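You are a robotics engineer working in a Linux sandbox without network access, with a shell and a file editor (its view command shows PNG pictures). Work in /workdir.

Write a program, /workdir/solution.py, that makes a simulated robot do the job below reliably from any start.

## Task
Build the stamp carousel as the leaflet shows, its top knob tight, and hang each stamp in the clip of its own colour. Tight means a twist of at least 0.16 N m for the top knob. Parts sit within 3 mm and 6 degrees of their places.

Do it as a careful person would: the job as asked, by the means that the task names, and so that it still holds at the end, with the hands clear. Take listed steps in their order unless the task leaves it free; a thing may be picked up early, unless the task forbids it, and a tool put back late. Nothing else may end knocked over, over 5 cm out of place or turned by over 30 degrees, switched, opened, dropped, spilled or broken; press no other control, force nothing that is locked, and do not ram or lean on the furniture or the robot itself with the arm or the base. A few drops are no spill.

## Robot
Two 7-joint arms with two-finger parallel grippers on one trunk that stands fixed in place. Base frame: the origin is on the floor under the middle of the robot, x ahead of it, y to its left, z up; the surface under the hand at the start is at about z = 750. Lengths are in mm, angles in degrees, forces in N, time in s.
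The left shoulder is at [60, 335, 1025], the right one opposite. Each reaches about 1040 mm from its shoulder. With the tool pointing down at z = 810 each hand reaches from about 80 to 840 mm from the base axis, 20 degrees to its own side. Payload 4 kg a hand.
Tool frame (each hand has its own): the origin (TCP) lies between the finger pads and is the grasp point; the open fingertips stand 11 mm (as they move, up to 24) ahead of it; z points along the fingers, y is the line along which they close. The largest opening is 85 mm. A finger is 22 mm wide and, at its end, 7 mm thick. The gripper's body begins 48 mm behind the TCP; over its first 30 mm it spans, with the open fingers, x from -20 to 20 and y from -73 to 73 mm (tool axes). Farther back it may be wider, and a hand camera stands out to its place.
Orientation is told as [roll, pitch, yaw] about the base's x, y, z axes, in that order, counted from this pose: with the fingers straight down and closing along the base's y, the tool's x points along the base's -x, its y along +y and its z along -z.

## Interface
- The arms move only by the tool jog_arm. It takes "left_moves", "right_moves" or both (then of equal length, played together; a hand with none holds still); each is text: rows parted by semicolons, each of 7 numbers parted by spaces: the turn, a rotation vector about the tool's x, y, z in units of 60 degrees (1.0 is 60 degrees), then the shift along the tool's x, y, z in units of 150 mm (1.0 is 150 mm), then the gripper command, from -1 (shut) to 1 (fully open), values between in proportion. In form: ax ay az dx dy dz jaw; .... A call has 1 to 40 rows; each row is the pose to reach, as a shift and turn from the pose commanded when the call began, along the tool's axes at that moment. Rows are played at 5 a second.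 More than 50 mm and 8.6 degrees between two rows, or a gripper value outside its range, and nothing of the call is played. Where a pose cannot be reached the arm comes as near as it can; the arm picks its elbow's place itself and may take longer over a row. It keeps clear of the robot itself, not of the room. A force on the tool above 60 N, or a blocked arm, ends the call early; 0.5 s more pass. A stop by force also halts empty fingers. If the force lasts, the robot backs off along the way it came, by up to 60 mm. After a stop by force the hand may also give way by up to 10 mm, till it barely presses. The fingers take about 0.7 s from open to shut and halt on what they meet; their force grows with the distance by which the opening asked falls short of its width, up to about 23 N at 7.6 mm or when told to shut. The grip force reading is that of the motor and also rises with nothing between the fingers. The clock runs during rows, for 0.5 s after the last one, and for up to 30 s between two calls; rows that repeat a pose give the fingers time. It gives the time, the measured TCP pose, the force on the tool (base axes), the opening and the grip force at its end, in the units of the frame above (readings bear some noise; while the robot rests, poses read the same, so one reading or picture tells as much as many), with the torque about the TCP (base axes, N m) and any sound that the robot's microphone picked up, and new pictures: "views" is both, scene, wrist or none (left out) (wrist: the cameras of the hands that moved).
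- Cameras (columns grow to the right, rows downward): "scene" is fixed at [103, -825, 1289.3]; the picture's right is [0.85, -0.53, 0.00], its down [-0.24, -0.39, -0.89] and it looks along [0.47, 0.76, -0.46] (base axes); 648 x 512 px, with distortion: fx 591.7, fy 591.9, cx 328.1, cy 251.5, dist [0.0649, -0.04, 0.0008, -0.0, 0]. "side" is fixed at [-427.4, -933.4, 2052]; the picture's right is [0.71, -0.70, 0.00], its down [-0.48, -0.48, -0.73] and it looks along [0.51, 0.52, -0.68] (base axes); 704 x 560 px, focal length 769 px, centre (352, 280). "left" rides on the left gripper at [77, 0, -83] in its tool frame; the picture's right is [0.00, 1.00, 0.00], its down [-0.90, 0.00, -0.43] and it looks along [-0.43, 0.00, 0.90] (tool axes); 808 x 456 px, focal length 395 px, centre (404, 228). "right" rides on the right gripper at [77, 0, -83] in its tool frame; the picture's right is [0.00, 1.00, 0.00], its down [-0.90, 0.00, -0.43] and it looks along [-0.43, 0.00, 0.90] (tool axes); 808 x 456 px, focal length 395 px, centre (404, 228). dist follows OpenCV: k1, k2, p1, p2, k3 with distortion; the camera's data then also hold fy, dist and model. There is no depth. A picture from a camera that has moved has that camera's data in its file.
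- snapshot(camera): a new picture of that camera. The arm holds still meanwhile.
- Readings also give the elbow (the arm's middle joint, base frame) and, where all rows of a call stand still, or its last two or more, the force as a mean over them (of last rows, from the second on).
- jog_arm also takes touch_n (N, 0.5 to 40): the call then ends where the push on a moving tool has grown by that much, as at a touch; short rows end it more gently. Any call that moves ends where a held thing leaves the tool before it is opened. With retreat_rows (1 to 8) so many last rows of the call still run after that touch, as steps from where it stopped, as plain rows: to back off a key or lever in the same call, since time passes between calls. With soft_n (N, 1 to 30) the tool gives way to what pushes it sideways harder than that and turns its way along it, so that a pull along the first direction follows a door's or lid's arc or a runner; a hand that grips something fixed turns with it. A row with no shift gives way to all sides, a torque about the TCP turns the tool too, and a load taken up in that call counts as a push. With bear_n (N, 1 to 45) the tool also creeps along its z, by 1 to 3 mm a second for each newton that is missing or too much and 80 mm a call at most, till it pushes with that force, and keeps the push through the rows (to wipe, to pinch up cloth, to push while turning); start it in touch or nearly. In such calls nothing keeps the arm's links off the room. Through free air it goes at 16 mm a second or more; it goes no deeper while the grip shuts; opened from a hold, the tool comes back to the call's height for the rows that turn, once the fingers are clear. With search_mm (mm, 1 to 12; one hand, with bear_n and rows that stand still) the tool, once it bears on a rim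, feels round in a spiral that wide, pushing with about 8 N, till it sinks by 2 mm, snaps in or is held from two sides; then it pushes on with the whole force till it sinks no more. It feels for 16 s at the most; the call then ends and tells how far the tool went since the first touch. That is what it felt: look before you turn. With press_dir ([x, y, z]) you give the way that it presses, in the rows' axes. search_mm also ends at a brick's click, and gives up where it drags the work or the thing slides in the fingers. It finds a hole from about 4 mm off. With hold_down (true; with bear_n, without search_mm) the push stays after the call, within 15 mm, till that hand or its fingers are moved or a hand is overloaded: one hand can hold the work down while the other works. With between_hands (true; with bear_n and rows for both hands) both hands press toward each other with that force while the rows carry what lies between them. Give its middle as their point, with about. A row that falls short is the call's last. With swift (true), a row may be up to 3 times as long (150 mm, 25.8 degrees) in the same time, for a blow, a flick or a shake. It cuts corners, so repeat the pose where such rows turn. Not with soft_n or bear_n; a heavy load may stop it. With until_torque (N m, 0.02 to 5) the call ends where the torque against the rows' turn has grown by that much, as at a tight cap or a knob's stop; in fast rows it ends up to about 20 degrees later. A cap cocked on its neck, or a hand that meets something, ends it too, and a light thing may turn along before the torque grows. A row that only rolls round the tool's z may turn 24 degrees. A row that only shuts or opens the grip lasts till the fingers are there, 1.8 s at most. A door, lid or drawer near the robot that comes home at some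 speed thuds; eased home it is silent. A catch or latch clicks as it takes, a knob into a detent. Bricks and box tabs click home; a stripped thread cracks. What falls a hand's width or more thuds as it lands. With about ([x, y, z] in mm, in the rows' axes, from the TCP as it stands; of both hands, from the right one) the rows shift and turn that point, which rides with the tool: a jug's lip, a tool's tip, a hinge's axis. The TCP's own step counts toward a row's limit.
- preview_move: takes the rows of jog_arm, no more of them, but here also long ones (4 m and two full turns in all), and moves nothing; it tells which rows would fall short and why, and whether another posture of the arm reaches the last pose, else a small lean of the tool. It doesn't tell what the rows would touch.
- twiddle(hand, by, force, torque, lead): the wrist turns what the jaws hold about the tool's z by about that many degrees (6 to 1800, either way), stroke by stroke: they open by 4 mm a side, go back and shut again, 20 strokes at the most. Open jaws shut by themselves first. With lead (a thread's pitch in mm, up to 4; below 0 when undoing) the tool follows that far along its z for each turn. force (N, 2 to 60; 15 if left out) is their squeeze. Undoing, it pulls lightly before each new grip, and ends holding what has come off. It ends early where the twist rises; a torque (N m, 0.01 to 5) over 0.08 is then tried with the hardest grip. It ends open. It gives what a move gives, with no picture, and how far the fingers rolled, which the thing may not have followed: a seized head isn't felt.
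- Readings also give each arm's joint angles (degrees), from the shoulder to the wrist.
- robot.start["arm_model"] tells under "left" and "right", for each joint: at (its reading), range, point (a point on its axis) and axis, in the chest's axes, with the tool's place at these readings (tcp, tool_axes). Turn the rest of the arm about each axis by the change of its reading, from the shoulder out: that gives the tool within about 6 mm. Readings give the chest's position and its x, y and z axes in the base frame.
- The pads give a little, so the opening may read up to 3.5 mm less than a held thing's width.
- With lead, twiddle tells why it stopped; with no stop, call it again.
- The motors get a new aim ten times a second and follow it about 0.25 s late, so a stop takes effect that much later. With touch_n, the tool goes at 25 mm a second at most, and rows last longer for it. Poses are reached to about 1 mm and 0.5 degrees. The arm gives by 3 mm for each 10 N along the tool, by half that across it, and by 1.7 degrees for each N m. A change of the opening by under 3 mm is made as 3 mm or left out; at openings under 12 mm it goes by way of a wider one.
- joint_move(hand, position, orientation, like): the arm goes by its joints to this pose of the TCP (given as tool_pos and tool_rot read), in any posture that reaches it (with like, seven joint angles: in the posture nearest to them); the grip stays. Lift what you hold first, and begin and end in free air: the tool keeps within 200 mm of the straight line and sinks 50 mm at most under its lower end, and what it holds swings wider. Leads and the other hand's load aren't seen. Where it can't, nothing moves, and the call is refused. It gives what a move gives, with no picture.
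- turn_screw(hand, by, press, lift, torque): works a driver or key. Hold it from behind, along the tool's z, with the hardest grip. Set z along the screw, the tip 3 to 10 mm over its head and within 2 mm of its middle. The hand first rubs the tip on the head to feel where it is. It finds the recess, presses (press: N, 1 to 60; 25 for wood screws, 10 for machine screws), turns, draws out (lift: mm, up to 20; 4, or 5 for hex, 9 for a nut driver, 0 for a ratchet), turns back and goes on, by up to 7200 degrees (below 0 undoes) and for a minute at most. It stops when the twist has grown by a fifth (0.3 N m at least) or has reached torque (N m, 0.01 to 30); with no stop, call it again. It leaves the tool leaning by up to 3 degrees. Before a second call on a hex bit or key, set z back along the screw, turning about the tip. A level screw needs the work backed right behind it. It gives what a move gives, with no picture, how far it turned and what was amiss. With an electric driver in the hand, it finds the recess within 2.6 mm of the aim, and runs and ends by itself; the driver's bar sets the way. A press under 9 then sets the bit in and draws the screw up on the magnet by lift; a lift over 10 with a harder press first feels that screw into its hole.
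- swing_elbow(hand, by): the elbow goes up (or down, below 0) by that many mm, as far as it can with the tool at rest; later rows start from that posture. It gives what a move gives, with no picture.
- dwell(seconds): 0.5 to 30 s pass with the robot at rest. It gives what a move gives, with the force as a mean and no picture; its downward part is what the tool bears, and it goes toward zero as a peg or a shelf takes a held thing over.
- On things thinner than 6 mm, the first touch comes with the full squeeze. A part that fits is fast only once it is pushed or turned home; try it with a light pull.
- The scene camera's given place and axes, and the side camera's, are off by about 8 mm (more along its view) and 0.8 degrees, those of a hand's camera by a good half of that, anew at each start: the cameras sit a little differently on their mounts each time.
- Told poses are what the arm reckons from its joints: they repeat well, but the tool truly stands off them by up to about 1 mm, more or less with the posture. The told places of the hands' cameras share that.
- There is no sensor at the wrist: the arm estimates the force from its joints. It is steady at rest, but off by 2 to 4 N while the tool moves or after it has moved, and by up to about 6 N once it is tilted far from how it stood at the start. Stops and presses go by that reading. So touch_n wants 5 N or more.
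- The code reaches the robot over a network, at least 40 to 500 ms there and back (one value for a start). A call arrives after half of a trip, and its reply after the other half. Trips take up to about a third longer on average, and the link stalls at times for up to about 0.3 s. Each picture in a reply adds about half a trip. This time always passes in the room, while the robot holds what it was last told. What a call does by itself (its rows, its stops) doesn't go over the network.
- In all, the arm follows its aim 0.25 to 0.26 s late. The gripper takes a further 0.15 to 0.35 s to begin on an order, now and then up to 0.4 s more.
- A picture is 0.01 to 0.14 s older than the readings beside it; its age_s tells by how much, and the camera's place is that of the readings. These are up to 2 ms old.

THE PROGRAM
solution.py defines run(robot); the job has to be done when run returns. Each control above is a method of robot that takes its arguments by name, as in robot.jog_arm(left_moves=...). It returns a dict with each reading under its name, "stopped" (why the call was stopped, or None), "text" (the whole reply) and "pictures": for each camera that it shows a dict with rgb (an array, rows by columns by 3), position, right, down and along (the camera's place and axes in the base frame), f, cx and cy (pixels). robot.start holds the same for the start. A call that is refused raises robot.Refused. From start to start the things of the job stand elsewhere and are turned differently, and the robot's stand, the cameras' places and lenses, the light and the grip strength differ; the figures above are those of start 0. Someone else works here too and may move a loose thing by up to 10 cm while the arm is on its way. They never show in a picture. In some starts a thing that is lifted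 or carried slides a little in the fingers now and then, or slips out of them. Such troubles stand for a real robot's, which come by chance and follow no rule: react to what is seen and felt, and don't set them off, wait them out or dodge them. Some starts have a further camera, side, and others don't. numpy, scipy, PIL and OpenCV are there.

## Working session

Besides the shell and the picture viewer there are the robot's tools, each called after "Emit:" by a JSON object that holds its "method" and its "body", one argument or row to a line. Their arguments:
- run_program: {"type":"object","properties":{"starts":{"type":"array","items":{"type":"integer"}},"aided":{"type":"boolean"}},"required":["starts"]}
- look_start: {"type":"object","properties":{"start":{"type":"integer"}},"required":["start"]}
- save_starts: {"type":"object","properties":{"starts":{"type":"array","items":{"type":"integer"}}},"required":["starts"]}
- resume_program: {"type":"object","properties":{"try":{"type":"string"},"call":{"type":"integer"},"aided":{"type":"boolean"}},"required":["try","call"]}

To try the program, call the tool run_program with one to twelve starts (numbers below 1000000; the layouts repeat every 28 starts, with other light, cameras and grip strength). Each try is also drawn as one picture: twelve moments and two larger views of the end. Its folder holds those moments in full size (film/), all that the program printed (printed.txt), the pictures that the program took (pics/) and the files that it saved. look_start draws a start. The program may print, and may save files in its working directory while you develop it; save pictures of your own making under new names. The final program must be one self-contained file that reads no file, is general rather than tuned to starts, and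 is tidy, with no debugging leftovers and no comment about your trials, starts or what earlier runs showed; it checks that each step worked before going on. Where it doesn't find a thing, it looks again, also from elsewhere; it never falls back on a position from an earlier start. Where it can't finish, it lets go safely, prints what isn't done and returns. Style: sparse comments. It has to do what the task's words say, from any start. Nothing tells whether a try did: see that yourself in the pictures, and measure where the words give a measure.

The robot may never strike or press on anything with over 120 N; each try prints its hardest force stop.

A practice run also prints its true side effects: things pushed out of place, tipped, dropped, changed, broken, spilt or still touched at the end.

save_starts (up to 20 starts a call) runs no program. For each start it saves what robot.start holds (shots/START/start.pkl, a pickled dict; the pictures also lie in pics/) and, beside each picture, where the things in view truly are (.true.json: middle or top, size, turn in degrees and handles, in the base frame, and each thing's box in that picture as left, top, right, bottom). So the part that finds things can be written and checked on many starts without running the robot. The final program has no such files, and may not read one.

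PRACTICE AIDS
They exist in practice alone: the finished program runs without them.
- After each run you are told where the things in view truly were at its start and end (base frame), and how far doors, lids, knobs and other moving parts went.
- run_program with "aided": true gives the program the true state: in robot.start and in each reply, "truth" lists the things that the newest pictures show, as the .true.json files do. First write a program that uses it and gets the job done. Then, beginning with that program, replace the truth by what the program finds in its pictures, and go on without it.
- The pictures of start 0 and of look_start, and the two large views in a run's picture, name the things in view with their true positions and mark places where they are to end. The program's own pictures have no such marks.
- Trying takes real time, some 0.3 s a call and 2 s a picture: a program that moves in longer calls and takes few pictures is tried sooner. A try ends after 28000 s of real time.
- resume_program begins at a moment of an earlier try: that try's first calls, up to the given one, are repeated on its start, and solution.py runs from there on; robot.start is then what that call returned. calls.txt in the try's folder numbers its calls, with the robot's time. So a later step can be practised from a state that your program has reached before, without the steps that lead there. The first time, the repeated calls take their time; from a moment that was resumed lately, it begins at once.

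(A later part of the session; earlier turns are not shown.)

```bash
cd /workdir && cat src/e_find.py
```

```text
class Plan:
    """Pictures laid flat on a level plane over the table, 2 mm a cell."""

    cell = 2.0

    def __init__(self, views, front=100, back=850):
        self.views, self.corner = views, np.array([front, -720.0])
        self.cells = round((back + 30 - front) / self.cell), 700

    def layers(self, images, height):
        ends = np.float32([[0, 0], [9, 0], [9, 9], [0, 9]])
        for view, image in zip(self.views, images):
            below = (view.eye.p[:2] - self.corner) / self.cell + ends
            pixels = view.eye.local(np.c_[self.corner + self.cell * below, np.full(4, height)])
            frame = np.array([[view.focal, 0, view.middle[0]], [0, view.focal, view.middle[1]], [0, 0, 1]])
            H = np.linalg.lstsq(np.c_[below[:, ::-1], np.ones(4)], pixels @ frame.T, rcond=None)[0].T
            flat, seen = (cv2.warpPerspective(m, H, self.cells[::-1], flags=cv2.INTER_LINEAR | cv2.WARP_INVERSE_MAP)
                          for m in (image, view.free))
            depth = np.add.outer(H[2, 1] * np.arange(self.cells[0]), H[2, 0] * np.arange(self.cells[1])) + H[2, 2]
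            yield flat.astype(np.float32), (seen * (depth > 40) * np.clip((620 - depth) / 250, 0, 1)).astype(np.float32)

    def vote(self, layers):
        total, count = 0, 0.35
        for flat, seen in layers:
            total, count = total + flat * seen, count + seen
        return total / count

    def paint(self, name, height):
        return self.vote(self.layers([view.paint(name) for view in self.views], height)) / 255

    def brightness(self, height):
        return self.layers([view.image[..., 1] for view in self.views], height)

    def dark_spots(self, height, radius, ring):
        """High where a dark disc has a brighter ring all round it."""
        n = round(ring / self.cell)
        kernel = (abs(np.hypot(*np.mgrid[-n:n + 1, -n:n + 1]) - ring / self.cell) < 0.5).astype(np.uint8)
        layers = []
        for flat, seen in self.brightness(height):
            middle = cv2.GaussianBlur(flat, (0, 0), radius / self.cell / 2)
            like = np.clip(1 - (middle + 8) / (cv2.erode(flat, kernel) + 8), 0, 0.6)
            layers.append((like, cv2.erode(seen, kernel)))
        return self.vote(layers)

    def blur(self, image, width):
        return cv2.GaussianBlur(image, (0, 0), width / self.cell)

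    def index(self, points):
        cell = np.clip(np.rint((points[..., :2] - self.corner) / self.cell), 0, np.array(self.cells) - 1).astype(int)
        return cell[..., 0], cell[..., 1]

    def places(self):
        return self.corner + self.cell * np.moveaxis(np.indices(self.cells), 0, -1)

    def peaks(self, stack, count, apart, least):
        """The best cells of a stack of maps: value, layer and place."""
        stack, places, found = np.array(stack), self.places(), []
        best, layer = stack.max(0), stack.argmax(0)
        for _ in range(count):
            i = np.unravel_index(best.argmax(), best.shape)
            if best[i] < least:
                break
            found.append((best[i], layer[i], places[i]))
            best[np.linalg.norm(places - places[i], axis=-1) < apart] = -9
        return found


def balance_colours(views):
    spots = grid(np.arange(300, 640, 6.0), np.arange(-420, 420, 6.0), [TABLE])
    colours = np.vstack([view.pick(view.image, view.pixels(spots[view.shows(spots)])) for view in views]) + 1
    tint, grey = colours / colours.mean(1, keepdims=True), np.ones(3)
    for spread in (0.16, 0.08, 0.04):
        plain = (abs(tint - grey).max(1) < spread) & (colours.mean(1) > 50)
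        grey = np.median(tint[plain], 0)
    views[0].camera.grey = (grey * np.median(colours[plain])).astype(np.float32)
    for view in views:
        view.maps = {key: m for key, m in view.maps.items() if key == "edges"}


def best_views(point, views, count):
    seen = [view for view in views if view.shows(point + 12 * CORNERS).mean() > 0.6]
    return sorted(seen, key=lambda view: np.linalg.norm(view.eye.p - point))[:count]


def paint_groups(part):
    names = {str(k): colour for k, colour in enumerate(part.colours)} | {"wood": "wood", "black": "black"}
    groups = [(colour, np.flatnonzero(part.shape.paints == key)) for key, colour in names.items()]
    return [(colour, i) for colour, i in groups if len(i)]


def gleam(sleeve, view):
    """How clearly a bright streak runs along the sleeve from end to end and no farther, 0 to 1."""
    angles = np.radians(heading(sleeve.pose.local(view.eye.p)) + np.arange(-60, 61, 8))
    lines = 9 * np.c_[np.cos(angles), np.sin(angles), 0 * angles][:, None] + np.outer((-4, 3, 14, 26, 38, 49, 56), UP)
    light = np.log(view.pick(view.image, view.pixels(sleeve.pose(lines))).min(-1) + 25)
    ridge = light[4:-4] - np.maximum(light[:-8], light[8:])
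    streaks = [m[:, 1:-1].min(1) - np.maximum(m[:, ::6].max(1), floor) for m, floor in ((light, np.median(light)), (ridge, 0))]
    return np.clip(np.concatenate(streaks).max() / 0.25, 0, 1)


def likeness(part, view, others=()):
    """How well the view bears out the part's pose, 0 to 1, and how much of the part it can see."""
    points, tangents, weight, share = outline(part, view, others)
    if share < 0.1:
        return 0.0, 0.0
    points = part.pose(points)
    uv, normal, strength = view.edges(points, tangents @ part.pose.R.T, 3)
    miss = ((view.pixels(points) - uv) * normal).sum(1) / max(1, 200 / view.eye.local(part.centre)[2])
    scores = [np.average(np.sqrt(strength) * np.exp(-0.5 * miss ** 2), weights=weight)]
    shape, eye, tints = part.shape, part.pose.local(view.eye.p), []
    if shape is TUBE:
        scores[0] += 0.4 * max(0, gleam(part, view) - scores[0])
    for colour, i in paint_groups(part):
        i = i[(shape.normals[i] * unit(eye - shape.skin[i])).sum(1) > 0.3]
        i = i[::len(i) // 60 + 1]
        points = part.pose(shape.skin[i])
        points = points[unhidden(points, view, [part] + in_front(part, view, others))]
        if len(points) > 3:
            tints.append((like_paint(view.colours(points), colour, 0.35).mean(), 0.3 if colour == "wood" else 1))
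    if tints:
        scores.append(np.average([t for t, _ in tints], weights=[w for _, w in tints]))
    return float(np.prod(scores) ** (1 / len(scores))), share


def agreement(part, views, others=()):
    score, share = np.array([likeness(part, view, others) for view in views] + [(0, 0.1)]).T
    return score @ share / share.sum()


def rough_scores(part, places, turns, views, edges):
    """Quick scores of many poses at once, by colours or by edges."""
    shape, total = part.shape, 0
    for view in views:
        eye = np.einsum("nij,ni->nj", turns, view.eye.p - places)
        ray = unit(eye - shape.centre)

        def placed(points):
            return places[:, None] + points @ turns.transpose(0, 2, 1)

        if edges:
            i = np.random.default_rng(0).permutation(len(shape.points))[:700]
            a, b = ray @ shape.face1[i].T, ray @ shape.face2[i].T
            pose, j = np.nonzero(np.where(shape.sharp[i], np.maximum(a, b) > 0, abs(a + b) < 0.25))
            R, i = turns[pose], i[j]
            points = places[pose] + np.einsum("nij,nj->ni", R, shape.points[i])
            uv, normal = view.normals(points, np.einsum("nij,nj->ni", R, shape.tangents[i]))
            like = view.contrast(uv, normal) * view.pick(view.free, uv)
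            total += np.bincount(pose, like * shape.length[i], len(places)) / np.bincount(pose, shape.length[i], len(places))
        groups = paint_groups(part)
        for colour, i in groups:
            i = np.random.default_rng(0).permutation(i)[:120 // len(groups)]
            facing = np.clip(ray @ shape.normals[i].T, 0.01, 0.5)
            like = view.pick(view.paint(colour), view.pixels(placed(shape.skin[i]))) / 255
            total += (like * facing).sum(1) / facing.sum(1) / len(groups)
    return total


def lowest(shape, turns):
    return (turns[:, 2] @ shape.cloud[::3].T).min(1)


def search(part, anchor, spots, turns, views, scene):
    """Tries the part with its anchor at each spot and in each turn. Gives the best score and pose."""
    flat = (abs(turns[:, 2, 2]) > 0.9999).all() or (abs(turns[:, 2, 2]) < 1e-4).all()
    tilt = 0.1 if flat else 10
    low = np.tile(lowest(part.shape, turns), len(spots))
    places = (spots[:, None] - turns @ anchor).reshape(-1, 3)
    turns = np.tile(turns, (len(spots), 1, 1))
    keep = np.flatnonzero(abs(places[:, 2] + low - TABLE - 6) < 12)
    if len(keep) > 700 and part.colours:
        keep = keep[np.argsort(-rough_scores(part, places[keep], turns[keep], views[:3], False))[:700]]
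    if len(keep):
        keep = keep[np.argsort(-rough_scores(part, places[keep], turns[keep], views[:4], True))]
    tried, results = [], [(0.0, None)]
    for k in keep:
        trial = part.at(Pose(places[k], turns[k]))
        if all(difference(trial, pose) > 4 for pose in tried):
            tried.append(trial.pose)
            fit([Prior(trial, [5, 5, 4, tilt, tilt, 10])], views, (5, 4, 3, 2), scene.parts)
            if scene.clearance(trial) < -1.5:
                trial.pose += -scene.clearance(trial) * UP
                fit([Prior(trial, [5, 5, 0.1, tilt, tilt, 10])], views, (5, 3, 2), scene.parts)
            height = scene.clearance(trial)
            score = agreement(trial, views, scene.parts) - 0.03 * max(0, -2 - height)
            results.append((score + 0.04 * (flat and abs(height) < 2), trial.pose))
            if len(tried) == 3:
                break
    return max(results, key=lambda result: result[0])


def difference(part, pose):
    """How far the part's surface stands out of its shape at another pose."""
    return part.shape.gap(pose.local(part.pose(part.shape.cloud[::9]))).max()


def attitudes(leans, spins, step=12):
    """Turns whose axis leans by those angles, all round, with each of the spins about it."""
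    turns = []
    for angle in leans:
        ways = max(1, round(360 * math.sin(math.radians(angle)) / step))
        turns += [turn(angle * toward(360 * k / ways)) @ yawed(spin + 360 * k / ways) for k in range(ways) for spin in spins]
    return np.array(turns)


def around(place, heights, reach=3.0):
    return np.r_[place, 0] + grid((-reach, 0, reach), (-reach, 0, reach), heights)


def stamp_guesses(part, plan):
    shape = part.shape
    anchor = UP * (shape.head + shape.height) / 2
    half = 180 if shape is LARGE_STAMP else 90
    standing = [attitudes((0,), range(0, half, 6)), attitudes((10, 18), range(0, half, 12), 7)]
    lying = [attitudes((76, 88, 100), range(0, half, 45), 8), attitudes((32, 46, 60, 112, 180), range(0, half, 30), 14)]
    filled = [cv2.morphologyEx(view.paint(part.colours[0]), cv2.MORPH_CLOSE, disc(9)) for view in plan.views]
    peaks = []
    for heights, families in ((np.array([12, 20, 28]), lying), (anchor[2] + np.array([0, 4, 8]), standing)):
        heights = heights + TABLE
        votes = [plan.blur(plan.vote(plan.layers(filled, height)) / 255, 7) for height in heights]
        peaks += [(vote, heights[k], place, families) for vote, k, place in plan.peaks(votes, 3, 20, 0.2)]
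    for _, height, place, families in sorted(peaks, key=lambda peak: -peak[0]):
        yield anchor, around(place, height + np.array([-3, 2]), 2.5), families


def disc(radius):
    return cv2.getStructuringElement(cv2.MORPH_ELLIPSE, (2 * radius + 1,) * 2)


def knob_guesses(part, plan):
    heights = TABLE + np.array([8, 15, 22, 30])
    votes = [plan.blur(plan.paint("brass", height), 7) for height in heights]
    families = [attitudes((0,), (0,)), attitudes((55, 70, 85), (0,), 15), attitudes((15, 165, 180), (0,), 15)]
    for _, k, place in plan.peaks(votes, 4, 30, 0.25):
        yield KNOB.centre, around(place, TABLE + np.array([14.5, 18.5, 22.5])), families


def wheel_guesses(part, plan):
    """Places where the four colours stand in their order, either way up."""
    headings, steps, peaks = np.arange(0, 360, 8), np.arange(-7.5, 8, 2.5), []
    for height in (12, 26):
        clips = [np.minimum(plan.blur(plan.paint(colour, TABLE + height), 7), 0.2) for colour in part.colours]
        for way_up in np.eye(3), turn([180, 0, 0]):
            arms = np.array([way_up @ toward(90 * k) for k in range(4)]) * (part.shape.reach - 3) / plan.cell
            shifts = [np.rint(-arms @ yawed(angle).T).astype(int)[:, :2] for angle in headings]
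            votes = [sum(np.roll(clip, shift, (0, 1)) for clip, shift in zip(clips, four)) for four in shifts]
            peaks += [(vote, headings[k], place, way_up) for vote, k, place in plan.peaks(votes, 2, 30, 0.25)]
    for _, angle, place, way_up in sorted(peaks, key=lambda peak: -peak[0])[:4]:
        level = attitudes((0,), angle + np.arange(-8, 9, 4)) @ way_up
        tilted = [np.vstack([turn(tilt * toward(a)) @ level[::2] for a in range(0, 360, 30)]) for tilt in (7, 15, 25)]
        yield part.shape.centre, np.r_[place, TABLE] + grid(steps, steps, (8.5, 16.5, 24.5, 32.5)), [level] + tilted


def sleeve_guesses(part, plan):
    heights = TABLE + SLEEVE + np.array([0, BOARD])
    for _, k, place in plan.peaks([plan.dark_spots(height, 3, 6.6) for height in heights], 4, 15, 0.15):
        yield UP * SLEEVE, around(place, heights[k:k + 1], 1.2), [attitudes((0,), (0,)), attitudes((10,), (0,))]
    # A lying sleeve shows a bright streak between darker flanks.
    u, v = np.mgrid[-14:15, -14:15] * plan.cell
    headings, streaks = np.arange(0, 180, 10), []
    layers = list(plan.brightness(TABLE + 17))
    covered = plan.vote((1, seen) for _, seen in layers)
    light = np.log(plan.vote(layers) / (covered + 1e-3) + 40)
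    steel = (1 - plan.blur(plan.paint("wood", TABLE + 17), 3)) * cv2.erode(covered, disc(8))
    steel *= np.clip(1 - 3 * plan.blur(plan.paint("cloth", TABLE + 17), 15), 0, 1)
    for angle in headings:
        c, s, _ = toward(angle)
        strips = [np.exp(-0.5 * ((v * c - u * s - off) / 2) ** 2) * (abs(u * c + v * s) < 22) for off in (-8, 0, 8)]
        left, middle, right = (cv2.filter2D(light, -1, strip / strip.sum()) for strip in strips)
        streaks.append((middle - np.maximum(left, right)) * steel)
    for _, k, place in plan.peaks(streaks, 6, 25, 0.06):
        spots = np.r_[place, TABLE] + grid(np.arange(-7.5, 8, 1.5), np.arange(-4.5, 5, 1.5), [8.7]) @ yawed(headings[k]).T
        for rise, slopes in (0, (90,)), (BOARD, (90,)), (BOARD / 2, (80, 100)):
            turns = [yawed(headings[k] + a) @ turn([0, slope, 0]) for a in range(-6, 7, 3) for slope in slopes]
            yield TUBE.centre, spots + rise * UP, [np.array(turns)]


def find_foot(views):
    plan = Plan(views)
    layers = []
    for flat, seen in plan.brightness(TABLE + 9):
        def mean(inner, outer):
            r = np.hypot(*np.mgrid[-38:39, -38:39]) * plan.cell
            kernel = np.float32((r >= inner) & (r < outer))
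            share = cv2.filter2D(seen, -1, kernel / kernel.sum())
            return cv2.filter2D(np.log(flat + 10) * seen, -1, kernel / kernel.sum()) / (share + 1e-3), share
        (middle, a), (ring, b) = mean(40, 58), mean(62, 74)
        layers.append((ring - middle, a * b * (np.minimum(a, b) > 0.3)))
    results = [(0.0, None)]
    for _, _, place in plan.peaks([plan.vote(layers)], 4, 60, 0.1):
        foot = Part("foot", FOOT, (), Pose([*place, TABLE]))
        fit([Prior(foot, [8, 8, 1, 0.1, 0.1, 0.1])], views, (8, 5, 3, 2))
        results.append((agreement(foot, views), foot.pose))
    return max(results, key=lambda result: result[0])


def find_boards(views):
    plan = Plan(views)
    wood = np.minimum(plan.paint("wood", TABLE + BOARD), 0.6)
    headings, votes = np.arange(-30, 31, 3), []
    u, v = np.mgrid[-90:91, -90:91] * plan.cell
    for angle in headings:
        c, s, _ = toward(angle)
        kernel = np.float32((abs(u * c + v * s) < 135) & (abs(v * c - u * s) < 105))
        votes.append(cv2.filter2D(wood, -1, kernel / kernel.sum()))
    return [Part("board", PLANK, (), Pose([*place, TABLE], yawed(headings[k])))
            for _, k, place in plan.peaks(votes, 2, 230, 0.3)]


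GUESSES = {LARGE_STAMP: stamp_guesses, SMALL_STAMP: stamp_guesses, KNOB: knob_guesses, TUBE: sleeve_guesses,
           LARGE_WHEEL: wheel_guesses, SMALL_WHEEL: wheel_guesses}


def find(part, views, scene):
    """Looks for a loose part in the views. Gives the best score and pose."""
    best = 0.0, None
    for anchor, spots, families in GUESSES[part.shape](part, Plan(views, scene.front, scene.back)):
        spot = spots.mean(0)
        near = best_views(spot, views, 5)
        if not near or any(other.shape.gap(other.pose.local(spot)) < 2 for other in scene.parts):
            continue
        for turns in families:
            score, pose = search(part, anchor, spots, turns, near, scene)
            if score > best[0] and not overlaps(part.at(pose), scene.parts):
                best = score, pose
        if best[0] > 0.64:
            break
    return best


def overlaps(part, others):
    inner = part.pose(part.shape.skin - 2 * part.shape.normals)[::3]
    return any((other.shape.gap(other.pose.local(inner)) < -0.5).mean() > 0.04
               or np.linalg.norm(other.centre - part.centre) < 12 for other in others
               if np.linalg.norm(other.centre - part.centre) < other.shape.radius + part.shape.radius)


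def read_label(stamp, views, others):
    """Turns a large stamp's pose so that its label, pale with dark print, is on the -y side."""
    spots = grid(np.arange(-16, 17, 2.0), [10.2], (7.5, 9.5, 11.5))
    for view in views if stamp.shape is LARGE_STAMP else ():
        ray = stamp.pose.local(view.eye.p)
        face = stamp.pose(spots * (1, np.sign(ray[1]), 1))
        face = face[unhidden(face, view, [stamp] + in_front(stamp, view, others))]
        if len(face) > 25:
            _, saturation, value = view.colours(face).T
            signs = (0.38 - np.median(saturation)) / 0.1, (np.log(value + 0.05).std() - 0.14) / 0.08
            stamp.label -= np.clip(800 * ray[1] / (ray @ ray), -2, 2) ** 3 * np.clip(signs, -1, 1).sum()
    stamp.label = np.clip(stamp.label, -20, 20)
    if stamp.label < 0:
        stamp.pose, stamp.label = spun(stamp.pose, 180), -stamp.label


LARGE_COLOURS, SMALL_COLOURS = ("red", "yellow", "green", "blue"), ("pink", "orange", "teal", "purple")


def kit():
    return ([Part("large wheel", LARGE_WHEEL, LARGE_COLOURS), Part("small wheel", SMALL_WHEEL, SMALL_COLOURS)]
            + [Part(colour + " stamp", LARGE_STAMP, (colour,)) for colour in LARGE_COLOURS]
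            + [Part(colour + " stamp", SMALL_STAMP, (colour,)) for colour in SMALL_COLOURS]
            + [Part("knob", KNOB, ("brass",)), Part("first sleeve", TUBE), Part("second sleeve", TUBE)])
```

```bash
cd /workdir && cat src/h_plan.py
```

```text
REACH = 590
SLANTED = 0, -25, 25, -45, 45, -58, 58, -34, 34
ANY_TILT = -90, 90, -65, 65, -115, 115, -125, 125, -135, 135
# Slants at which a part is put down. An upturned wheel is set on edge, so that it tips over the right way up.
LYING, ON_EDGE = (90, 102), 72


class Planner(Watch):
    """Chooses grips, arms and ways."""

    # After a mishap the costs get a random part, up to unrest, so that the next try differs.
    site, unrest = None, 0.0

    def rated(self, part, grips):
        """The grips for which there is room, with their costs, the cheapest first."""
        options = []
        for cost, grip in grips:
            tool = grip.tool(part.pose)
            if (lean(-tool.R) > 62 or self.scene.hand_room(tool, grip.width, []) < 1
                    or self.scene.hand_room(tool, grip.width + 3 * (not grip.firm), [part]) < -0.7):
                continue
            for spare in (12, 6):
                grip.opening = grip.width + spare
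                room = min(self.scene.hand_room(backed(tool, back), grip.opening, self.scene.besides(part)) + 1.5 * (not back)
                           for back in (0, 12, 24, 45))
                if room > 2.5 and self.scene.hand_room(tool, grip.opening, [part]) > 1:
                    sideways = abs(tool.R[2, 1]) * (across(part.pose.R[:, 2]) > 0.7)
                    cost += 30 / room + lean(-tool.R) ** 2 / 600 + 6 - spare / 2 + 8 * sideways
                    options.append((cost + self.dice.uniform(0, self.unrest), grip))
                    break
        return sorted(options, key=lambda option: option[0])

    def grips(self, part, tilts):
        """Ways to take the part by its band where it lies."""
        spins = range(0, 360, 15)
        if across(part.pose.R[:, 2]) > 0.7:
            spins = heading(part.pose.R[2]) + np.array([0, 180, 14, -14, 166, -166, 28, -28, 152, -152])
        bands = part.shape.bands if lean(part.pose.R) > 135 else part.shape.bands[:1]
        return self.rated(part, [(tilt ** 2 / 600 * (abs(tilt) < 60), band_grip(part, band, spin, tilt))
                                 for band, spin, tilt in itertools.product(bands, spins, tilts)])

    def pinches(self, part, firm=False):
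        """Ways to get hold of the part at all: best along or across its axis, or squarely across a clip."""
        waists = np.outer(np.linspace(7, part.shape.height - 7, round(part.shape.height / 14)), UP)
        if is_wheel(part):
            waists = [14 * UP] + [part.shape.reach * toward(90 * k) + 2.5 * UP for k in range(4)]
        options = []
        for how in itertools.product(waists, range(0, 360, 15), (0, 25, 45, 60)):
            grip = pinch(part, *how, firm)
            if grip:
                jaws = grip.pose.R[1]
                skew = jaws[2] ** 2 * (1 - jaws[2] ** 2) + abs(jaws[:2] @ unit(grip.waist[:2]))
                options.append((30 * skew, grip))
        return self.rated(part, options)

    def pick_route(self, arm, part, grip):
        tool = grip.tool(part.pose)
        route = arm.route([backed(tool, 45), tool])
        if not route or not any(arm.lifts(route.hover, route.posture)):
            return None
        if part is self.foot or part.mounted or not grip.firm:
            return route
        lifted = [part.pose + rise * UP for rise in (70, 45, 20)]
        posture, strain = arm.trace(route.posture, [tool, grip.tool(lifted[0])])
        if strain == math.inf or not self.clear_way(part, grip, lifted, self.loose(), 0.5):
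            return None
        if arm.trace(posture, [arm.perch(tool, CARRY[2])])[0] is None:
            route.cost += math.inf if is_wheel(part) else 12
        return route

    def clear_way(self, part, grip, places, skip=(), need=2.5):
        """The tool poses that take the part through the places, if hand and part have room."""
        things = self.scene.besides(part)
        way = places[:1] + [pose for a, b in zip(places, places[1:]) for pose in a.path(b, 15)]
        for pose in way[::-1]:
            if (self.scene.hand_room(grip.tool(pose), grip.width + 9 * (pose is way[-1]), things) < need
                    or self.scene.part_room(part.at(pose), [thing for thing in things if thing not in skip]) < need):
                return None
        return [grip.tool(pose) for pose in places]

    def lowest_hold(self, grip, seat):
        """Where a part must be let go, since the spindle would meet the hand."""
        for rise in range(0, 70, 2):
            if self.scene.hand_room(grip.tool(seat + rise * UP), grip.width + 9, [self.foot]) > 2:
                break
        return seat + rise * UP

    def spindle_route(self, arm, part, grip):
        stack = [other for other in self.mounted() if not is_stamp(other)] + [self.foot]
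        spins = -135 * arm.side - heading(grip.pose.R[0]) + np.array([0, 30, -30, 60, -60, 90, -90, 135, -135, 180])
        if part.shape is SMALL_WHEEL:
            spins = [heading(self.as_shown(part).R[:, 0])]
        routes = []
        for spin in spins if abs(grip.tilt()) < 15 else ():
            hover = Pose(self.foot.pose.p + UP * (SPINDLE_TOP + 18), yawed(spin))
            seat = Pose(self.foot.pose.p + UP * STACK[part.name], hover.R)
            tools = self.clear_way(part, grip, [hover, self.lowest_hold(grip, seat)], stack, 1.9)
            routes += filter(None, [tools and arm.route(tools)])
            if routes and routes[-1].cost < 1:
                break
        return min(routes, key=lambda route: route.cost, default=None)

    def clip_way(self, stamp, spin=None):
        """The stamp's poses before its clip, in its mouth and in its seat; by default with the least turn."""
        seat, period = self.seat(stamp), 180 if stamp.shape is LARGE_STAMP else 90
        if spin is None:
            spin = period * round((heading(stamp.pose.R[:, 0]) - heading(seat.R[:, 0])) / period)
        return [spun(seat + shift, spin) for shift in (10 * UP - 29 * seat.R[:, 1], 10 * UP, 0 * UP)]

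    def as_shown(self, part):
        """The part's seat, with the turn that the leaflet shows."""
        if part.shape is SMALL_WHEEL:
            return Pose(self.seat(part).p, yawed(heading(self.parts["large wheel"].pose.R[:, 0]) + 45))
        return self.clip_way(part)[2] if is_stamp(part) else self.seat(part)

    def clip_route(self, arm, stamp, grip):
        routes, large = [], stamp.shape is LARGE_STAMP
        for spin in (0, 180) if large else (0, 90, 180, 270):
            way = self.clip_way(stamp, spin)
            tools = self.clear_way(stamp, grip, [way[0] + 30 * UP] + way, [self.wheel_of(stamp)])
            route = tools and arm.route(tools)
            if route:
                askew = wrap(heading(tools[0].R[:, 0]) - heading(way[0].p - way[1].p), 180)
                route.cost += abs(askew) / 6 + spin / 6 * large
                routes.append(route)
        return min(routes, key=lambda route: route.cost, default=None)

    def mount_route(self, arm, part, grip):
        return (self.clip_route if is_stamp(part) else self.spindle_route)(arm, part, grip)

    def free_spots(self, arm, part, avoid=None):
        """Roomy level places within the arm's easy reach and off the carousel's ground, the best first."""
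        places = grid(np.arange(250, 700, 15.0), np.arange(-480, 480, 15.0), [0])
        radius = np.hypot(*part.shape.cloud[:, :2].T).max() + 4
        things = [other.cloud()[::25] for other in self.scene.besides(part)] + [self.scene.cloth[::3]]
        room = np.linalg.norm(places[:, None, :2] - np.vstack(things)[:, :2], axis=-1).min(1) - radius
        reach = np.hypot(*(places - arm.chain.shoulder)[:, :2].T)
        costs = np.hypot(*(places - part.centre)[:, :2].T) / 90 + 300 / np.clip(room, 1, 70) + abs(reach - 450) / 50
        costs += self.dice.uniform(0, self.unrest, len(costs))
        berth = radius + (80 if is_wheel(part) else 135)
        fit_for = (room > 12) & (reach > 310) & (reach < 600) & (off_line(places, self.foot.pose.p, self.site) > berth)
        if avoid is not None:
            fit_for &= off_line(places, avoid.centre, avoid.centre) > (50 if avoid is part else 155)
        spots = []
        for place in places[fit_for][np.argsort(costs[fit_for])]:
            floor = self.scene.floor(place, radius) or is_wheel(part) and self.scene.inside(place) > 30 and TABLE + BOARD
            if floor and all(across(place - spot) > 40 for spot in spots):
                spots.append(place + floor * UP)
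                if len(spots) == 8:
                    break
        return spots

    def can_raise(self, part, pose):
        """Whether the part, once laid there, can easily be taken aslant to be stood up."""
        before, part.pose = part.pose, pose
        routes = (self.pick_route(arm, part, grip) for _, grip in self.grips(part, (-45, 45))[:2] for arm in self.arms)
        able = any(route and route.cost < 4 for route in routes)
        part.pose = before
        return able

    def rest_route(self, arm, part, grip, slant, spots):
        """A way to put the part down on one of the spots, with its axis at that slant; None is just as it is held."""
        tilt = 0 if slant is None else grip.tilt() - math.copysign(slant, grip.tilt())
        for rank, spot in enumerate(spots if abs(tilt) < 65 else ()):
            inward, routes = heading(arm.chain.shoulder - spot), []
            for side in inward + (tilt > 0) * 180 + np.array([0, 40, -40, 80, -80, 120, -120, 180]):
                R = hand_down(side, tilt) @ grip.pose.R
                R = shortest_turn(R[:, 2], UP) @ R if slant == 0 else R
                low = lowest(part.shape, R[None])[0] - 5 * (slant is None)
                pose = Pose(spot - R @ part.shape.centre * (1, 1, 0) - UP * low, R)
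                tools = self.clear_way(part, grip, [pose + 35 * UP, pose], need=1 if slant != 0 or is_wheel(part) else 5)
                if slant == ON_EDGE and grip.tool(pose).p[2] < pose.p[2]:
                    return None
                if tools and self.scene.hand_room(backed(tools[1], 45), grip.width + 9, self.scene.besides(part)) > 5:
                    route = arm.route(tools)
                    if route and (slant not in LYING or self.can_raise(part, pose)):
                        routes.append(route)
                if routes and routes[-1].cost < 2:
                    break
            if routes:
                best = min(routes, key=lambda route: route.cost)
                best.cost += rank / 2
                return best
        return None

    def plan(self, part, grips, onward):
        """The cheapest (cost, route, grip) with which the part can be taken and then carried on, or None."""
        plans = []
        for cost, grip in grips:
            best = min((plan[0] for plan in plans), default=math.inf)
            if cost > best - 0.5 or len(plans) >= 24:
                break
            for arm in self.arms:
                pick = self.pick_route(arm, part, grip)
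                total = pick and cost + pick.cost + max(0, across(part.centre - arm.chain.shoulder) - 550) / 20
                rest = pick and total < best and onward(arm, part, grip)
                if rest:
                    plans.append((total + rest.cost + self.dice.uniform(0, self.unrest), pick, grip))
        return min(plans, key=lambda plan: plan[0], default=None)

    def plan_shift(self, part, avoid=None):
        """A plan that stands the part up on a free spot or, failing that, lays it there."""
        spots = {arm: self.free_spots(arm, part, avoid) for arm in self.arms}
        if is_wheel(part) and lean(part.pose.R) > 90:
            return self.plan(part, self.pinches(part, True),
                             lambda arm, _, grip: self.rest_route(arm, part, grip, ON_EDGE, spots[arm]))
        poses = [part.pose]
        if part.shape is TUBE and lean(part.pose.R) > 45:
            poses.append(part.pose @ Pose(UP * SLEEVE, turn([180, 0, 0])))
        for slant, tilts in (0, (0,)), (0, SLANTED), *((slant, ANY_TILT) for slant in LYING):
            plans = []
            for part.pose in poses:
                plan = self.plan(part, self.grips(part, tilts),
                                 lambda arm, _, grip: self.rest_route(arm, part, grip, slant, spots[arm]))
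                plans += [(plan, part.pose)] if plan else []
            if plans:
                plan, part.pose = min(plans, key=lambda entry: entry[0][0])
                return plan
        return None

    def hindrances(self, part):
        """The neighbours without which the part could be taken, the worst first."""
        near = [other for other in self.loose() if other is not part and across(other.centre - part.centre) < 150]
        everything, self.scene.parts = self.scene.parts, self.scene.besides(*near)
        plan = near and self.plan_shift(part)
        self.scene.parts = everything
        if not plan:
            return []
        _, route, grip = plan
        rooms = {other: min(self.scene.hand_room(tool, grip.opening, [other]) for tool in (route.hover, route.goal))
                 + across(other.centre - part.centre) / 10 for other in near}
        return sorted(near, key=rooms.get)[:3]

    def drag_route(self, arm, part, grip):
        """A level pull that takes the part clear of its neighbours; the hover is where it sets out."""
        others = self.scene.besides(part)
        things = np.vstack([other.cloud()[::25] for other in others] + [self.scene.cloth[::3]])
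        ends = [part.centre + length * toward(angle) for length in (55, 90) for angle in range(0, 360, 20)]
        ends = [end for end in ends if self.scene.inside(end) > -15]
        rooms = [min(off_line(things, end, end).min(), 70) + min(across(end - self.foot.pose.p), 190) / 2 for end in ends]
        for k, rise in itertools.product(np.argsort(rooms)[::-1][:12], (12, 3)):
            start = part.pose + rise * UP
            way = start.path(start + (ends[k] - part.centre), 10)
            if all(self.scene.hand_room(grip.tool(pose), grip.width, others) > 1
                   and self.scene.part_room(part.at(pose), others + self.scene.boards) > -1 for pose in [start] + way):
                tools, pick = [grip.tool(start), grip.tool(way[-1])], self.pick_route(arm, part, grip)
                if arm.trace(arm.joints if arm.held else pick.posture, tools + [backed(tools[1], 45)])[1] < math.inf:
                    return Route(arm, tools[0], None, tools[1], (165 - rooms[k]) / 8)
        return None

    def in_the_way(self, site):
        """Loose parts that would hinder the foot on its way to that site, or the work there."""
        found = []
        for part in self.loose():
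            points = part.cloud()[::9]
            needed = 70 if part.name in ("first sleeve", "large wheel") else 112
            needed += 30 * (lean(part.pose.R) > 45)
            path = off_line(points, self.foot.pose.p, site).min() if across(site - self.foot.pose.p) > 1 else math.inf
            if off_line(points, site, site).min() < needed or path < 70:
                found.append(part)
        return found

    def choose_site(self):
        """Where to build: both arms must reach all round the spindle."""
        here = self.foot.pose.p
        places = [place for place in grid(np.arange(400, 620, 15.0), np.arange(-120, 121, 15.0), [here[2]])
                  if self.scene.floor(place, 70) == TABLE]

        def cost(place):
            far = max(across(place - arm.chain.shoulder) for arm in self.arms)
            moving = 0 if place is here else 5 + across(place - here) / 100 + max(0, far - 530) / 40
            return moving + 3 * len(self.in_the_way(place)) + max(0, far - REACH)

        self.site = min([here] + places, key=cost)
```

```bash
cd /workdir && cat src/f_scene.py dev/lib.py dev/inj.py
```

```text
CARRY = TABLE + np.array([92, 135, 205, 260])
PITCH, TWIST = 1.0, 0.26


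class Scene:
    """What stands on the table, and the room that it leaves for a hand."""

    def __init__(self):
        self.parts, self.boards, self.cloth = [], [], np.zeros((0, 3))
        self.front, self.back, self.wall = -math.inf, math.inf, math.inf

    def set_boards(self, boards):
        """The hands stay over the work area: the leaflets lean behind it, and a wall stands at its left."""
        self.boards = boards
        middle = np.mean([board.pose.p for board in boards], 0)
        self.front, self.back, self.wall = middle[0] - 265, middle[0] + 215, middle[1] + 545

    def besides(self, *parts):
        return [part for part in self.parts if part not in parts]

    def fixed_gap(self, points):
        gaps = [points[:, 2] - TABLE, self.wall - points[:, 1]]
        gaps.append(np.maximum((self.back - points[:, 0]) * 0.8 + (points[:, 2] - TABLE) * 0.6, points[:, 2] - TABLE - 275))
        return min(np.min(gaps), *(PLANK.gap(board.pose.local(points)).min() for board in self.boards), 30)

    def hand_room(self, tool, opening, things):
        centre, half = hand_boxes(opening)
        half = half + np.array([0, 0, 2, 3] * 2 + [3] * 7)[:, None]
        room = self.fixed_gap(tool((centre[:, None] + half[:, None] * CORNERS).reshape(-1, 3)))
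        clouds = [(tool.local(self.cloth), np.arange(len(centre)))] if tool.p[2] < TABLE + 100 else []
        for thing in things + self.boards:
            near = np.flatnonzero(box_gap(tool.local(thing.centre), centre, half) < thing.shape.radius + room)
            if len(near):
                points = thing.shape.points if thing.shape is PLANK else thing.shape.cloud
                clouds.append(((tool.inverse() @ thing.pose)(points), near))
        for points, near in clouds:
            for k in near:
                close = points[abs(points[:, 2] - centre[k, 2]) < half[k, 2] + room]
                room = min(room, box_gap(close, centre[k], half[k]).min(initial=room))
        return room

    def part_room(self, part, things):
        points, room = part.pose(part.shape.cloud[::3]), 30
        for thing in things:
            if np.linalg.norm(thing.centre - part.centre) < thing.shape.radius + part.shape.radius + room:
                room = min(room, thing.shape.gap(thing.pose.local(points)).min())
        return room

    def clearance(self, part):
        """How far the part floats over the table, the boards or the foot; below 0 where it is sunk into them."""
        points = part.cloud()
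        ground = [BOARD * (abs(board.pose.local(points)[:, :2]) < (133, 103)).all(1) for board in self.boards]
        for foot in (other for other in self.parts if other.shape is FOOT):
            ground.append(np.interp(np.hypot(*(points - foot.pose.p)[:, :2].T), (9, 57, 58), (16, 9.3, 0)))
        return (points[:, 2] - TABLE - np.max(ground, 0)).min()

    def inside(self, place):
        """How far the place lies within the span of the two boards."""
        corners = np.vstack([board.pose(CORNERS * (135, 105, 0)) for board in self.boards])[:, :2]
        return cv2.pointPolygonTest(cv2.convexHull(np.float32(corners)), (float(place[0]), float(place[1])), True)

    def floor(self, place, radius):
        """Height of the level ground within that radius, or None at an edge or off the boards' span."""
        if self.inside(place) < radius / 2:
            return None
        gap = min((abs(board.pose.local(np.r_[place[:2], 0])[:2]) - (135, 105)).max() for board in self.boards)
        return TABLE if gap > radius else TABLE + BOARD if gap < -radius else None


class Grip:
    """How a part sits in the hand. The tool pose is given in the part's frame."""

    def __init__(self, tool, waist, width, firm=True):
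        self.pose, self.waist, self.width, self.opening, self.firm = tool.inverse(), waist, width, width + 12, firm

    def tool(self, pose):
        return pose @ self.pose.inverse()

    def tilt(self):
        return math.degrees(math.atan2(self.pose.R[0, 2], -self.pose.R[2, 2]))


def band_grip(part, band, spin, tilt):
    """A grip on a round band, for a camera heading round the part's axis and a tilt of the fingers to it."""
    height, radius, depth = band
    axes = hand_down(spin, tilt)
    # A part that lies low is taken with the pads' lower corners.
    corner = (depth - 11) * np.clip(2 * (part.pose.R @ axes)[2, 0], -1, 1) * (lean(part.pose.R) > 45)
    return Grip(Pose(UP * height - axes @ (corner, 0, fingertip(2 * radius) - depth), axes), UP * height, 2 * radius)


def pinch(part, waist, side, tilt, firm):
    """A grip across that point of the part, however it lies; None if the pads cannot get round it."""
    axes, points, spot = hand_down(side, tilt), part.cloud(), part.pose(waist)
    tips = spot + 6 * axes[:, 2]
    tips[2] = max(tips[2], points[:, 2].min() + 3 + 11 * abs(axes[2, 0]))
    x, y, z = ((points - tips) @ axes).T
    y, (low, _, deep) = y[(abs(x) < 12) & (z < 1)], (spot - tips) @ axes
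    if abs(low) > 9 or deep > -1 or not len(y) or np.ptp(y) > 70:
        return None
    tool = Pose(tips + axes @ (0, (y.min() + y.max()) / 2, -fingertip(np.ptp(y))), axes)
    return Grip(part.pose.inverse() @ tool, waist, np.ptp(y), firm)


class Route:
    """A checked way in: where the hand hovers, in which posture, and where it ends."""

    def __init__(self, arm, hover, posture, goal, cost):
        self.arm, self.hover, self.posture, self.goal, self.cost = arm, hover, posture, goal, cost


class Arm:
    def __init__(self, robot, name, scene):
        self.robot, self.name, self.scene = robot, name, scene
        self.side = 1 if name == "left" else -1
        start = robot.start
        self.chain = Chain(start["arm_model"][name], Pose(start["chest position"], np.array(start["chest axes"]).T))
        self.camera, self.held, self.grip, self.parked = Camera(), None, None, False
        self.first = View(start["pictures"][name], self.camera, 85.0)
        self.offsets = [self.first.tool.p - start[f"{name}_tool_pos"]]
        self.note(start)
        self.aim, self.opening = self.tool, 85.0

    def note(self, reply):
        def reading(key):
            return np.array(reply[f"{self.name}_{key}"], float)

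        self.joints, self.width, self.force = reading("joint angles"), float(reading("grip_width")), reading("ft_force")
        axes = Rotation.from_euler("xyz", reading("tool_rot"), degrees=True).as_matrix() @ DOWN
        self.told = reading("tool_pos")
        self.tool = Pose(self.told + np.median(self.offsets, 0), axes)

    def settle(self, reply, goal):
        """Takes in a reply. True if the hand got there."""
        self.note(reply)
        miss, give = goal.offset(self.tool), 0.4 * np.linalg.norm(self.force)
        arrived = not reply["stopped"] and np.linalg.norm(miss[:3]) < 3.5 + give and np.linalg.norm(miss[3:]) < 2.5
        pressing = not reply["stopped"] and np.linalg.norm(self.force) > 6
        self.aim, self.parked = goal if arrived or pressing else self.tool, False
        if self.held and self.width < self.grip.width / 2:
            part = self.let_go()
            self.jaws(self.grip.width + 9)
            raise Mishap(f"the {part.name} slipped out of the fingers")
        return arrived

    def let_go(self):
        part, self.held = self.held, None
        part.pose = self.tool @ self.grip.pose
        return part

    def play(self, poses, **options):
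        inverse = self.aim.inverse()
        rows = [[*turn_of((inverse @ pose).R) / 60, *(inverse @ pose).p / 150, self.opening / 42.5 - 1] for pose in poses]
        text = ";".join(" ".join(f"{value:.5f}" for value in row) for row in rows)
        return self.settle(self.robot.jog_arm(**{f"{self.name}_moves": text}, **options), poses[-1])

    def slide(self, *goals, step=40.0, **options):
        """Straight moves through the goals. True if the hand got there."""
        poses = [self.aim]
        for goal in goals:
            poses += poses[-1].path(goal, step)
        return all(self.play(poses[k:k + 18], **options) for k in range(1, len(poses), 18))

    def creep(self, goal, touch):
        """A straight move that ends at a touch. True if the hand got there, or nearly."""
        return any(self.slide(goal, touch_n=touch) or np.linalg.norm(goal.p - self.tool.p) < 2.2 for _ in range(2))

    def feel(self):
        """Circles with a light push till the held part sinks, and follows it down."""
        self.play([self.aim] * 2, bear_n=8, search_mm=4, press_dir=(-self.aim.R[2]).tolist())
        self.aim = self.tool

    def jaws(self, opening):
        self.opening = opening
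        self.play([self.aim] * 2)

    def twiddle(self, angle):
        """Turns the knob. Gives how far the fingers rolled and whether the twist stopped them."""
        reply = self.robot.twiddle(hand=self.name, by=angle, force=15, torque=TWIST, lead=PITCH)
        self.note(reply)
        self.aim, self.opening = self.tool, self.width
        return reply["fingers rolled"], "torque asked" in (reply["stopped"] or "")

    def look(self):
        view = View(self.robot.snapshot(camera=self.name)["pictures"][self.name], self.camera, self.width)
        self.offsets.append(view.tool.p - self.told)
        return view

    def home(self, side):
        """Where the hand of that side waits."""
        x, y, _ = self.chain.shoulder
        return np.array([x + 230, min(side * abs(y), self.scene.wall - 120), TABLE + 330])

    def strain(self, q):
        """A cost for a posture; infinite near a joint stop, the wall or the other hand's home."""
        margin, (tool, _, joints) = self.chain.margin(q), self.chain.forward(q)
        if (margin < 2 or joints[3, 1] > self.scene.wall - 60 or joints[3, 1] * self.side < 40
                or off_line(self.home(-self.side), tool.p, joints[5]) < 160):
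            return math.inf
        return 0.05 * abs(q[2]) + 0.6 * max(0, 14 - margin) + 8 * (q[5] < 0)

    def trace(self, q, poses):
        """The posture after straight moves through the poses, and the worst strain on the way."""
        last, worst = self.chain.forward(q)[0], self.strain(q)
        for goal in poses:
            for pose in last.path(goal, 25):
                q = self.chain.follow(q, pose)
                if q is None or self.chain.margin(q) < 1:
                    return None, math.inf
                worst = max(worst, self.strain(q))
            last = goal
        return q, worst

    def perch(self, pose, height):
        """The pose raised till the hand and its load are at that height, and kept within easy reach."""
        centre, half = hand_boxes(40)
        low = (pose(centre)[:, 2] - half @ abs(pose.R[2])).min()
        if self.held:
            low = min(low, (pose @ self.grip.pose)(self.held.shape.cloud[::7])[:, 2].min())
        pose = pose + UP * max(0, height - low)
        out = pose(self.chain.wrist) - self.chain.shoulder
        farthest = math.sqrt(max(705 ** 2 - out[2] ** 2, 1))
        return pose + unit(out * (1, 1, 0)) * min(0, farthest - across(out))

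    def route(self, poses):
        """The best way to play the poses, from the first on, or None if the arm cannot."""
        postures = [(self.strain(q), q) for q in self.chain.postures(poses[-1], (0, -18, 18, -36, 36, -60, 60))]
        for cost, q in sorted(postures, key=lambda posture: posture[0])[:5]:
            if cost < math.inf:
                q, cost = self.trace(q, poses[-2::-1])
            if (cost < math.inf and self.trace(q, [self.perch(poses[0], CARRY[0] + 20)])[1] < math.inf
                    and (not self.held or any(self.lifts(poses[0], q)))):
                return Route(self, poses[0], q, poses[-1], cost)
        return None

    def room(self, tool):
        room = self.scene.hand_room(tool, self.width, self.scene.parts)
        if self.held:
            load = self.held.at(tool @ self.grip.pose)
            room = min(room, self.scene.part_room(load, self.scene.parts), self.scene.fixed_gap(load.cloud()[::5]))
        return room

    def lifts(self, pose, posture):
        """For each carrying height, a pose that is reached from there by a clear straight move, and its posture."""
        least = min(3, self.room(pose) - 1)
        for height in CARRY:
            perch = self.perch(pose, height)
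            q = self.trace(posture, [perch])[0]
            if q is None or any(self.room(step) < least for step in pose.path(perch, 20)):
                return
            yield perch, q

    def transits(self, pose, posture, route):
        """Ways to the route's hover, the lowest first: up, across by the joints, down."""
        ways = [(*a, *b) for a in self.lifts(pose, posture) for b in self.lifts(route.hover, route.posture)]
        for up, start, over, end in sorted(ways, key=lambda way: way[0].p[2] + way[2].p[2]):
            tools = [self.chain.forward(q)[0] for q in np.linspace(start, end, int(abs(end - start).max() / 5) + 2)]
            places, low = np.array([tool.p for tool in tools]), min(up.p[2], over.p[2])
            direct = places[:, 2].min() > low - 48 and off_line(places, up.p, over.p).max() < 190
            if direct and all(self.room(tool) > 16 * (low < CARRY[-1]) for tool in tools):
                yield up, over, end

    def swing(self, goal, posture):
        angles = Rotation.from_matrix(goal.R @ DOWN).as_euler("xyz", degrees=True)
        try:
            reply = self.robot.joint_move(hand=self.name, position=(goal.p + self.told - self.tool.p).tolist(),
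                                          orientation=angles.tolist(), like=posture.tolist())
        except self.robot.Refused:
            return False
        if not self.settle(reply, goal):
            raise Mishap(f"the {self.name} arm was held up")
        return True

    def cross(self, route):
        for up, over, posture in itertools.islice(self.transits(self.aim, self.joints, route), 4):
            if np.linalg.norm(up.p - self.aim.p) > 1 and not self.slide(up):
                raise Mishap(f"the {self.name} hand could not rise")
            if self.swing(over, posture):
                return True
        return False

    def travel(self, route):
        """Goes to above the route's hover, if need be by way of a high place."""
        if self.cross(route):
            return
        places = self.chain.shoulder * (1, 0.75, 0) + (370, 0, 0), self.aim.p, (self.aim.p + route.hover.p) / 2
        stops = (self.route([Pose([*place[:2], TABLE + 300], hand_down(side))]) for place in places for side in range(0, 360, 60))

        def detour(stop):
            return abs(stop.posture - self.joints).max() + abs(stop.posture - route.posture).max()

        for stop in sorted(filter(None, stops), key=detour):
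            if any(self.transits(stop.hover, stop.posture, route)) and self.cross(stop) and self.cross(route):
                return
        raise Mishap(f"the {self.name} hand found no way there")

    def descend(self, route):
        if np.linalg.norm(route.hover.p - self.aim.p) > 1 and not self.slide(route.hover):
            raise Mishap(f"the {self.name} hand could not come down")

    def go(self, route):
        self.travel(route)
        self.descend(route)

    def park(self):
        if not self.parked:
            self.go(self.route([Pose(self.home(self.side), hand_down(0))]))
            self.parked = True
import pickle,time,glob,json,sys,os,re
os.chdir('/workdir')
for _f in sorted(glob.glob('src/[a-y]_*.py')): exec(compile(open(_f).read(),_f,'exec'))
np.set_printoptions(precision=2,suppress=True,linewidth=170)
def survey_dir(s): return sorted(glob.glob(f'runs/00[67]_start{s}'))[-1]
LAY=[0,3,7,10,11,13,17,19,20,21,23,26]
def load_views(s):
    L=pickle.load(open(survey_dir(s)+'/log.pkl','rb')); C={'left':Camera(),'right':Camera()}
    V=[View(c,C[h],w) for h,c,w in L]
    for v,(h,c,w) in zip(V,L): v.hand=h
    return V,C
def truth_of(s):
    T={}
    for f in glob.glob(f'shots/{s}/pics/*.true.json'):
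        for t in json.load(open(f))['things']:
            if 'centre' in t: T[(t['name'],tuple(t['centre']))]=t
    return list(T.values())
def crop(v,parts,size=200,half=None,at=None,gamma=.7):
    U=[v.pixels(p.pose(outline(p,v)[0])) for p in parts]; U=np.vstack(U) if U else np.zeros((0,2))
    c=v.pixels(parts[0].centre if at is None else at)
    if half is None: half=parts[0].shape.radius*1.15
    h=half*v.focal/max(v.eye.local(parts[0].centre if at is None else at)[2],30); s=size/2/h
    A=np.array([[s,0,size/2-c[0]*s],[0,s,size/2-c[1]*s]])
    im=cv2.warpAffine((255*(v.rgb/255.)**gamma).astype(np.uint8),A,(size,size),flags=cv2.INTER_CUBIC)
    for u in U@A[:,:2].T+A[:,2]:
        if (u>=0).all() and (u<size-1).all(): im[int(u[1]+.5):int(u[1]+.5)+1+(size>250),int(u[0]+.5):int(u[0]+.5)+1+(size>250)]=(0,255,0)
    return im[...,::-1].copy()
def sheet(ims,n,path='tmp/a.png'):
    ims=list(ims); ims+=[ims[0]*0]*(-len(ims)%n); cv2.imwrite(path,np.vstack([np.hstack(ims[i:i+n]) for i in range(0,len(ims),n)]))
def match(p,T):
    key={'knob':'knob','first sleeve':'sleeve','second sleeve':'sleeve','large wheel':'large clip','small wheel':'small clip','foot':'foot','board':'board'}.get(p.name,p.name.split()[0]+' hand')
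    c=[t for t in T if key in t['name']]
    if not c: return None
    return min(c,key=lambda t:np.linalg.norm(p.centre-t['centre']))
def load_found(s,views=False):
    L,cal=pickle.load(open(f'tmp/found{s}.pkl','rb')); K={p.name:p for p in kit()}; P=[];B=[]
    for n,p,R in L:
        if n=='board': B.append(Part(n,PLANK,(),Pose(p,R)))
        elif n=='foot': P.append(Part(n,FOOT,(),Pose(p,R)))
        else: P.append(K[n].at(Pose(p,R)))
    if not views: return P,B
    V,C=load_views(s)
    for h in C: C[h].error,C[h].grey=cal[h]
    for v in V: v.remount()
    return P,B,V
from PIL import Image
class Run:
    def __init__(s,d):
        s.d=sorted(glob.glob(f'runs/{d}*'))[-1]; s.L={l['n']:l for l in pickle.load(open(s.d+'/looks.pkl','rb'))}
        s.F=dict(zip(s.L,[f[:-4] for f in sorted(glob.glob(s.d+'/pics/*.png'),key=lambda f:int(os.path.basename(f).split('_')[0])) if '/000_' not in f]))
    def view(s,n):
        l=s.L[n]; f=s.F[n]; c=json.load(open(f+'.json')); c['rgb']=np.array(Image.open(f+'.png').convert('RGB'))
        cam=Camera(); cam.error,cam.grey=l['err'],l['grey']; v=View(c,cam,l['w']); v.n=n; return v
    def parts(s,n):
        K={p.name:p for p in kit()+[Part('foot',FOOT)]}; l=s.L[n]; out={}
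        for k,(p,R,m,there) in l['parts'].items():
            K[k].pose=Pose(p,R); K[k].mounted=m
            if there: out[k]=K[k]
        return out
    def held(s,n,v):
        h=s.L[n]['held']
        if h: return {p.name:p for p in kit()+[Part('foot',FOOT)]}[h[0]].at(v.tool@Pose(h[1],h[2]))


INJ = dict(rng=None, drops=None, done=set())
def _setup(job):
    if INJ["rng"] is None:
        r = INJ["rng"] = np.random.default_rng(int(abs(job.arms[0].first.tool.p).sum() * 10) + SEED)
        INJ["drops"] = [r.choice(LARGE_COLOURS) + " stamp", "second sleeve", "knob", r.choice(SMALL_COLOURS) + " stamp"] + list(r.choice(["first sleeve", "large wheel", "small wheel", "red stamp", "teal stamp"], 1))
        log("INJ plan", INJ["drops"])
    return INJ["rng"]
def _approach(self, arm, route, _f=Job.approach):
    _f(self, arm, route); r = _setup(self)
    if arm.held.name in INJ["drops"] and DROPS:
        INJ["drops"].remove(arm.held.name)
        if is_stamp(arm.held):
            w = self.clip_way(arm.held); t = r.uniform(0, 1)
            arm.slide(arm.grip.tool(w[0])); arm.slide(arm.grip.tool(w[0] + t * (w[1].p - w[0].p)), step=10)
        else:
            t = r.uniform(0, 60) if not is_wheel(arm.held) else r.uniform(0, 25); arm.slide(arm.aim + t * toward(r.uniform(0, 360)))
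        part = arm.let_go(); log("INJ drop", part.name, "%.2f" % t, part.centre); arm.jaws(arm.grip.width + 9)
        raise Mishap("test drop of the " + part.name)
Job.approach = _approach
def _slip_on(self, arm, _f=Job.slip_on):
    if arm.held.shape is SMALL_WHEEL and MISFITS and "w" not in INJ["done"]:
        INJ["done"].add("w"); seat = spun(self.as_shown(arm.held), 11); log("INJ wheel askew")
        self.lower(arm, self.lowest_hold(arm.grip, seat)); self.release(arm, 70).pose = seat
    else: _f(self, arm)
Job.slip_on = _slip_on
def _release(self, arm, back=45, _f=Job.release):
    p = arm.held
    if is_stamp(p) and MISFITS and p.shape not in INJ["done"] and across((arm.tool @ arm.grip.pose).p - self.foot.pose.p) < 70:
        INJ["done"].add(p.shape); log("INJ stamp askew", p.name); arm.slide(arm.grip.tool(spun(arm.aim @ arm.grip.pose, 12)))
    return _f(self, arm, back)
Job.release = _release
def _tighten(self, arm, knob, _f=Job.tighten):
    if MISFITS and "k" not in INJ["done"]:
        INJ["done"].add("k"); log("INJ knob loose"); arm.jaws(45); knob.pose = self.seat(knob); arm.slide(arm.aim + 60 * UP, step=20)
    else: _f(self, arm, knob)
Job.tighten = _tighten
def _lift(self, arm, _f=Job.lift):
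    _f(self, arm); p = arm.held; n = INJ.setdefault(p.name, 0)
    if is_wheel(p) and lean(p.pose.R) > 90: INJ[p.name] = 9
    elif FLIPS and is_wheel(p) and n < 2:
        INJ[p.name] += 1; spots = self.free_spots(arm, p)
        for t, rise, spot, side, s in itertools.product((108, 100, 94, 86), (130, 190), spots, range(0, 360, 20), (1, -1)):
            pose = Pose(spot + rise * UP, hand_down(side, s * t))
            r = arm.room(pose) > 12 and arm.route([pose])
            if r:
                arm.go(r); part = arm.let_go(); log("INJ flip", part.name, t, part.centre); arm.jaws(80)
                raise Mishap("test flip of the " + part.name)
        log("INJ no flip")
Job.lift = _lift
```

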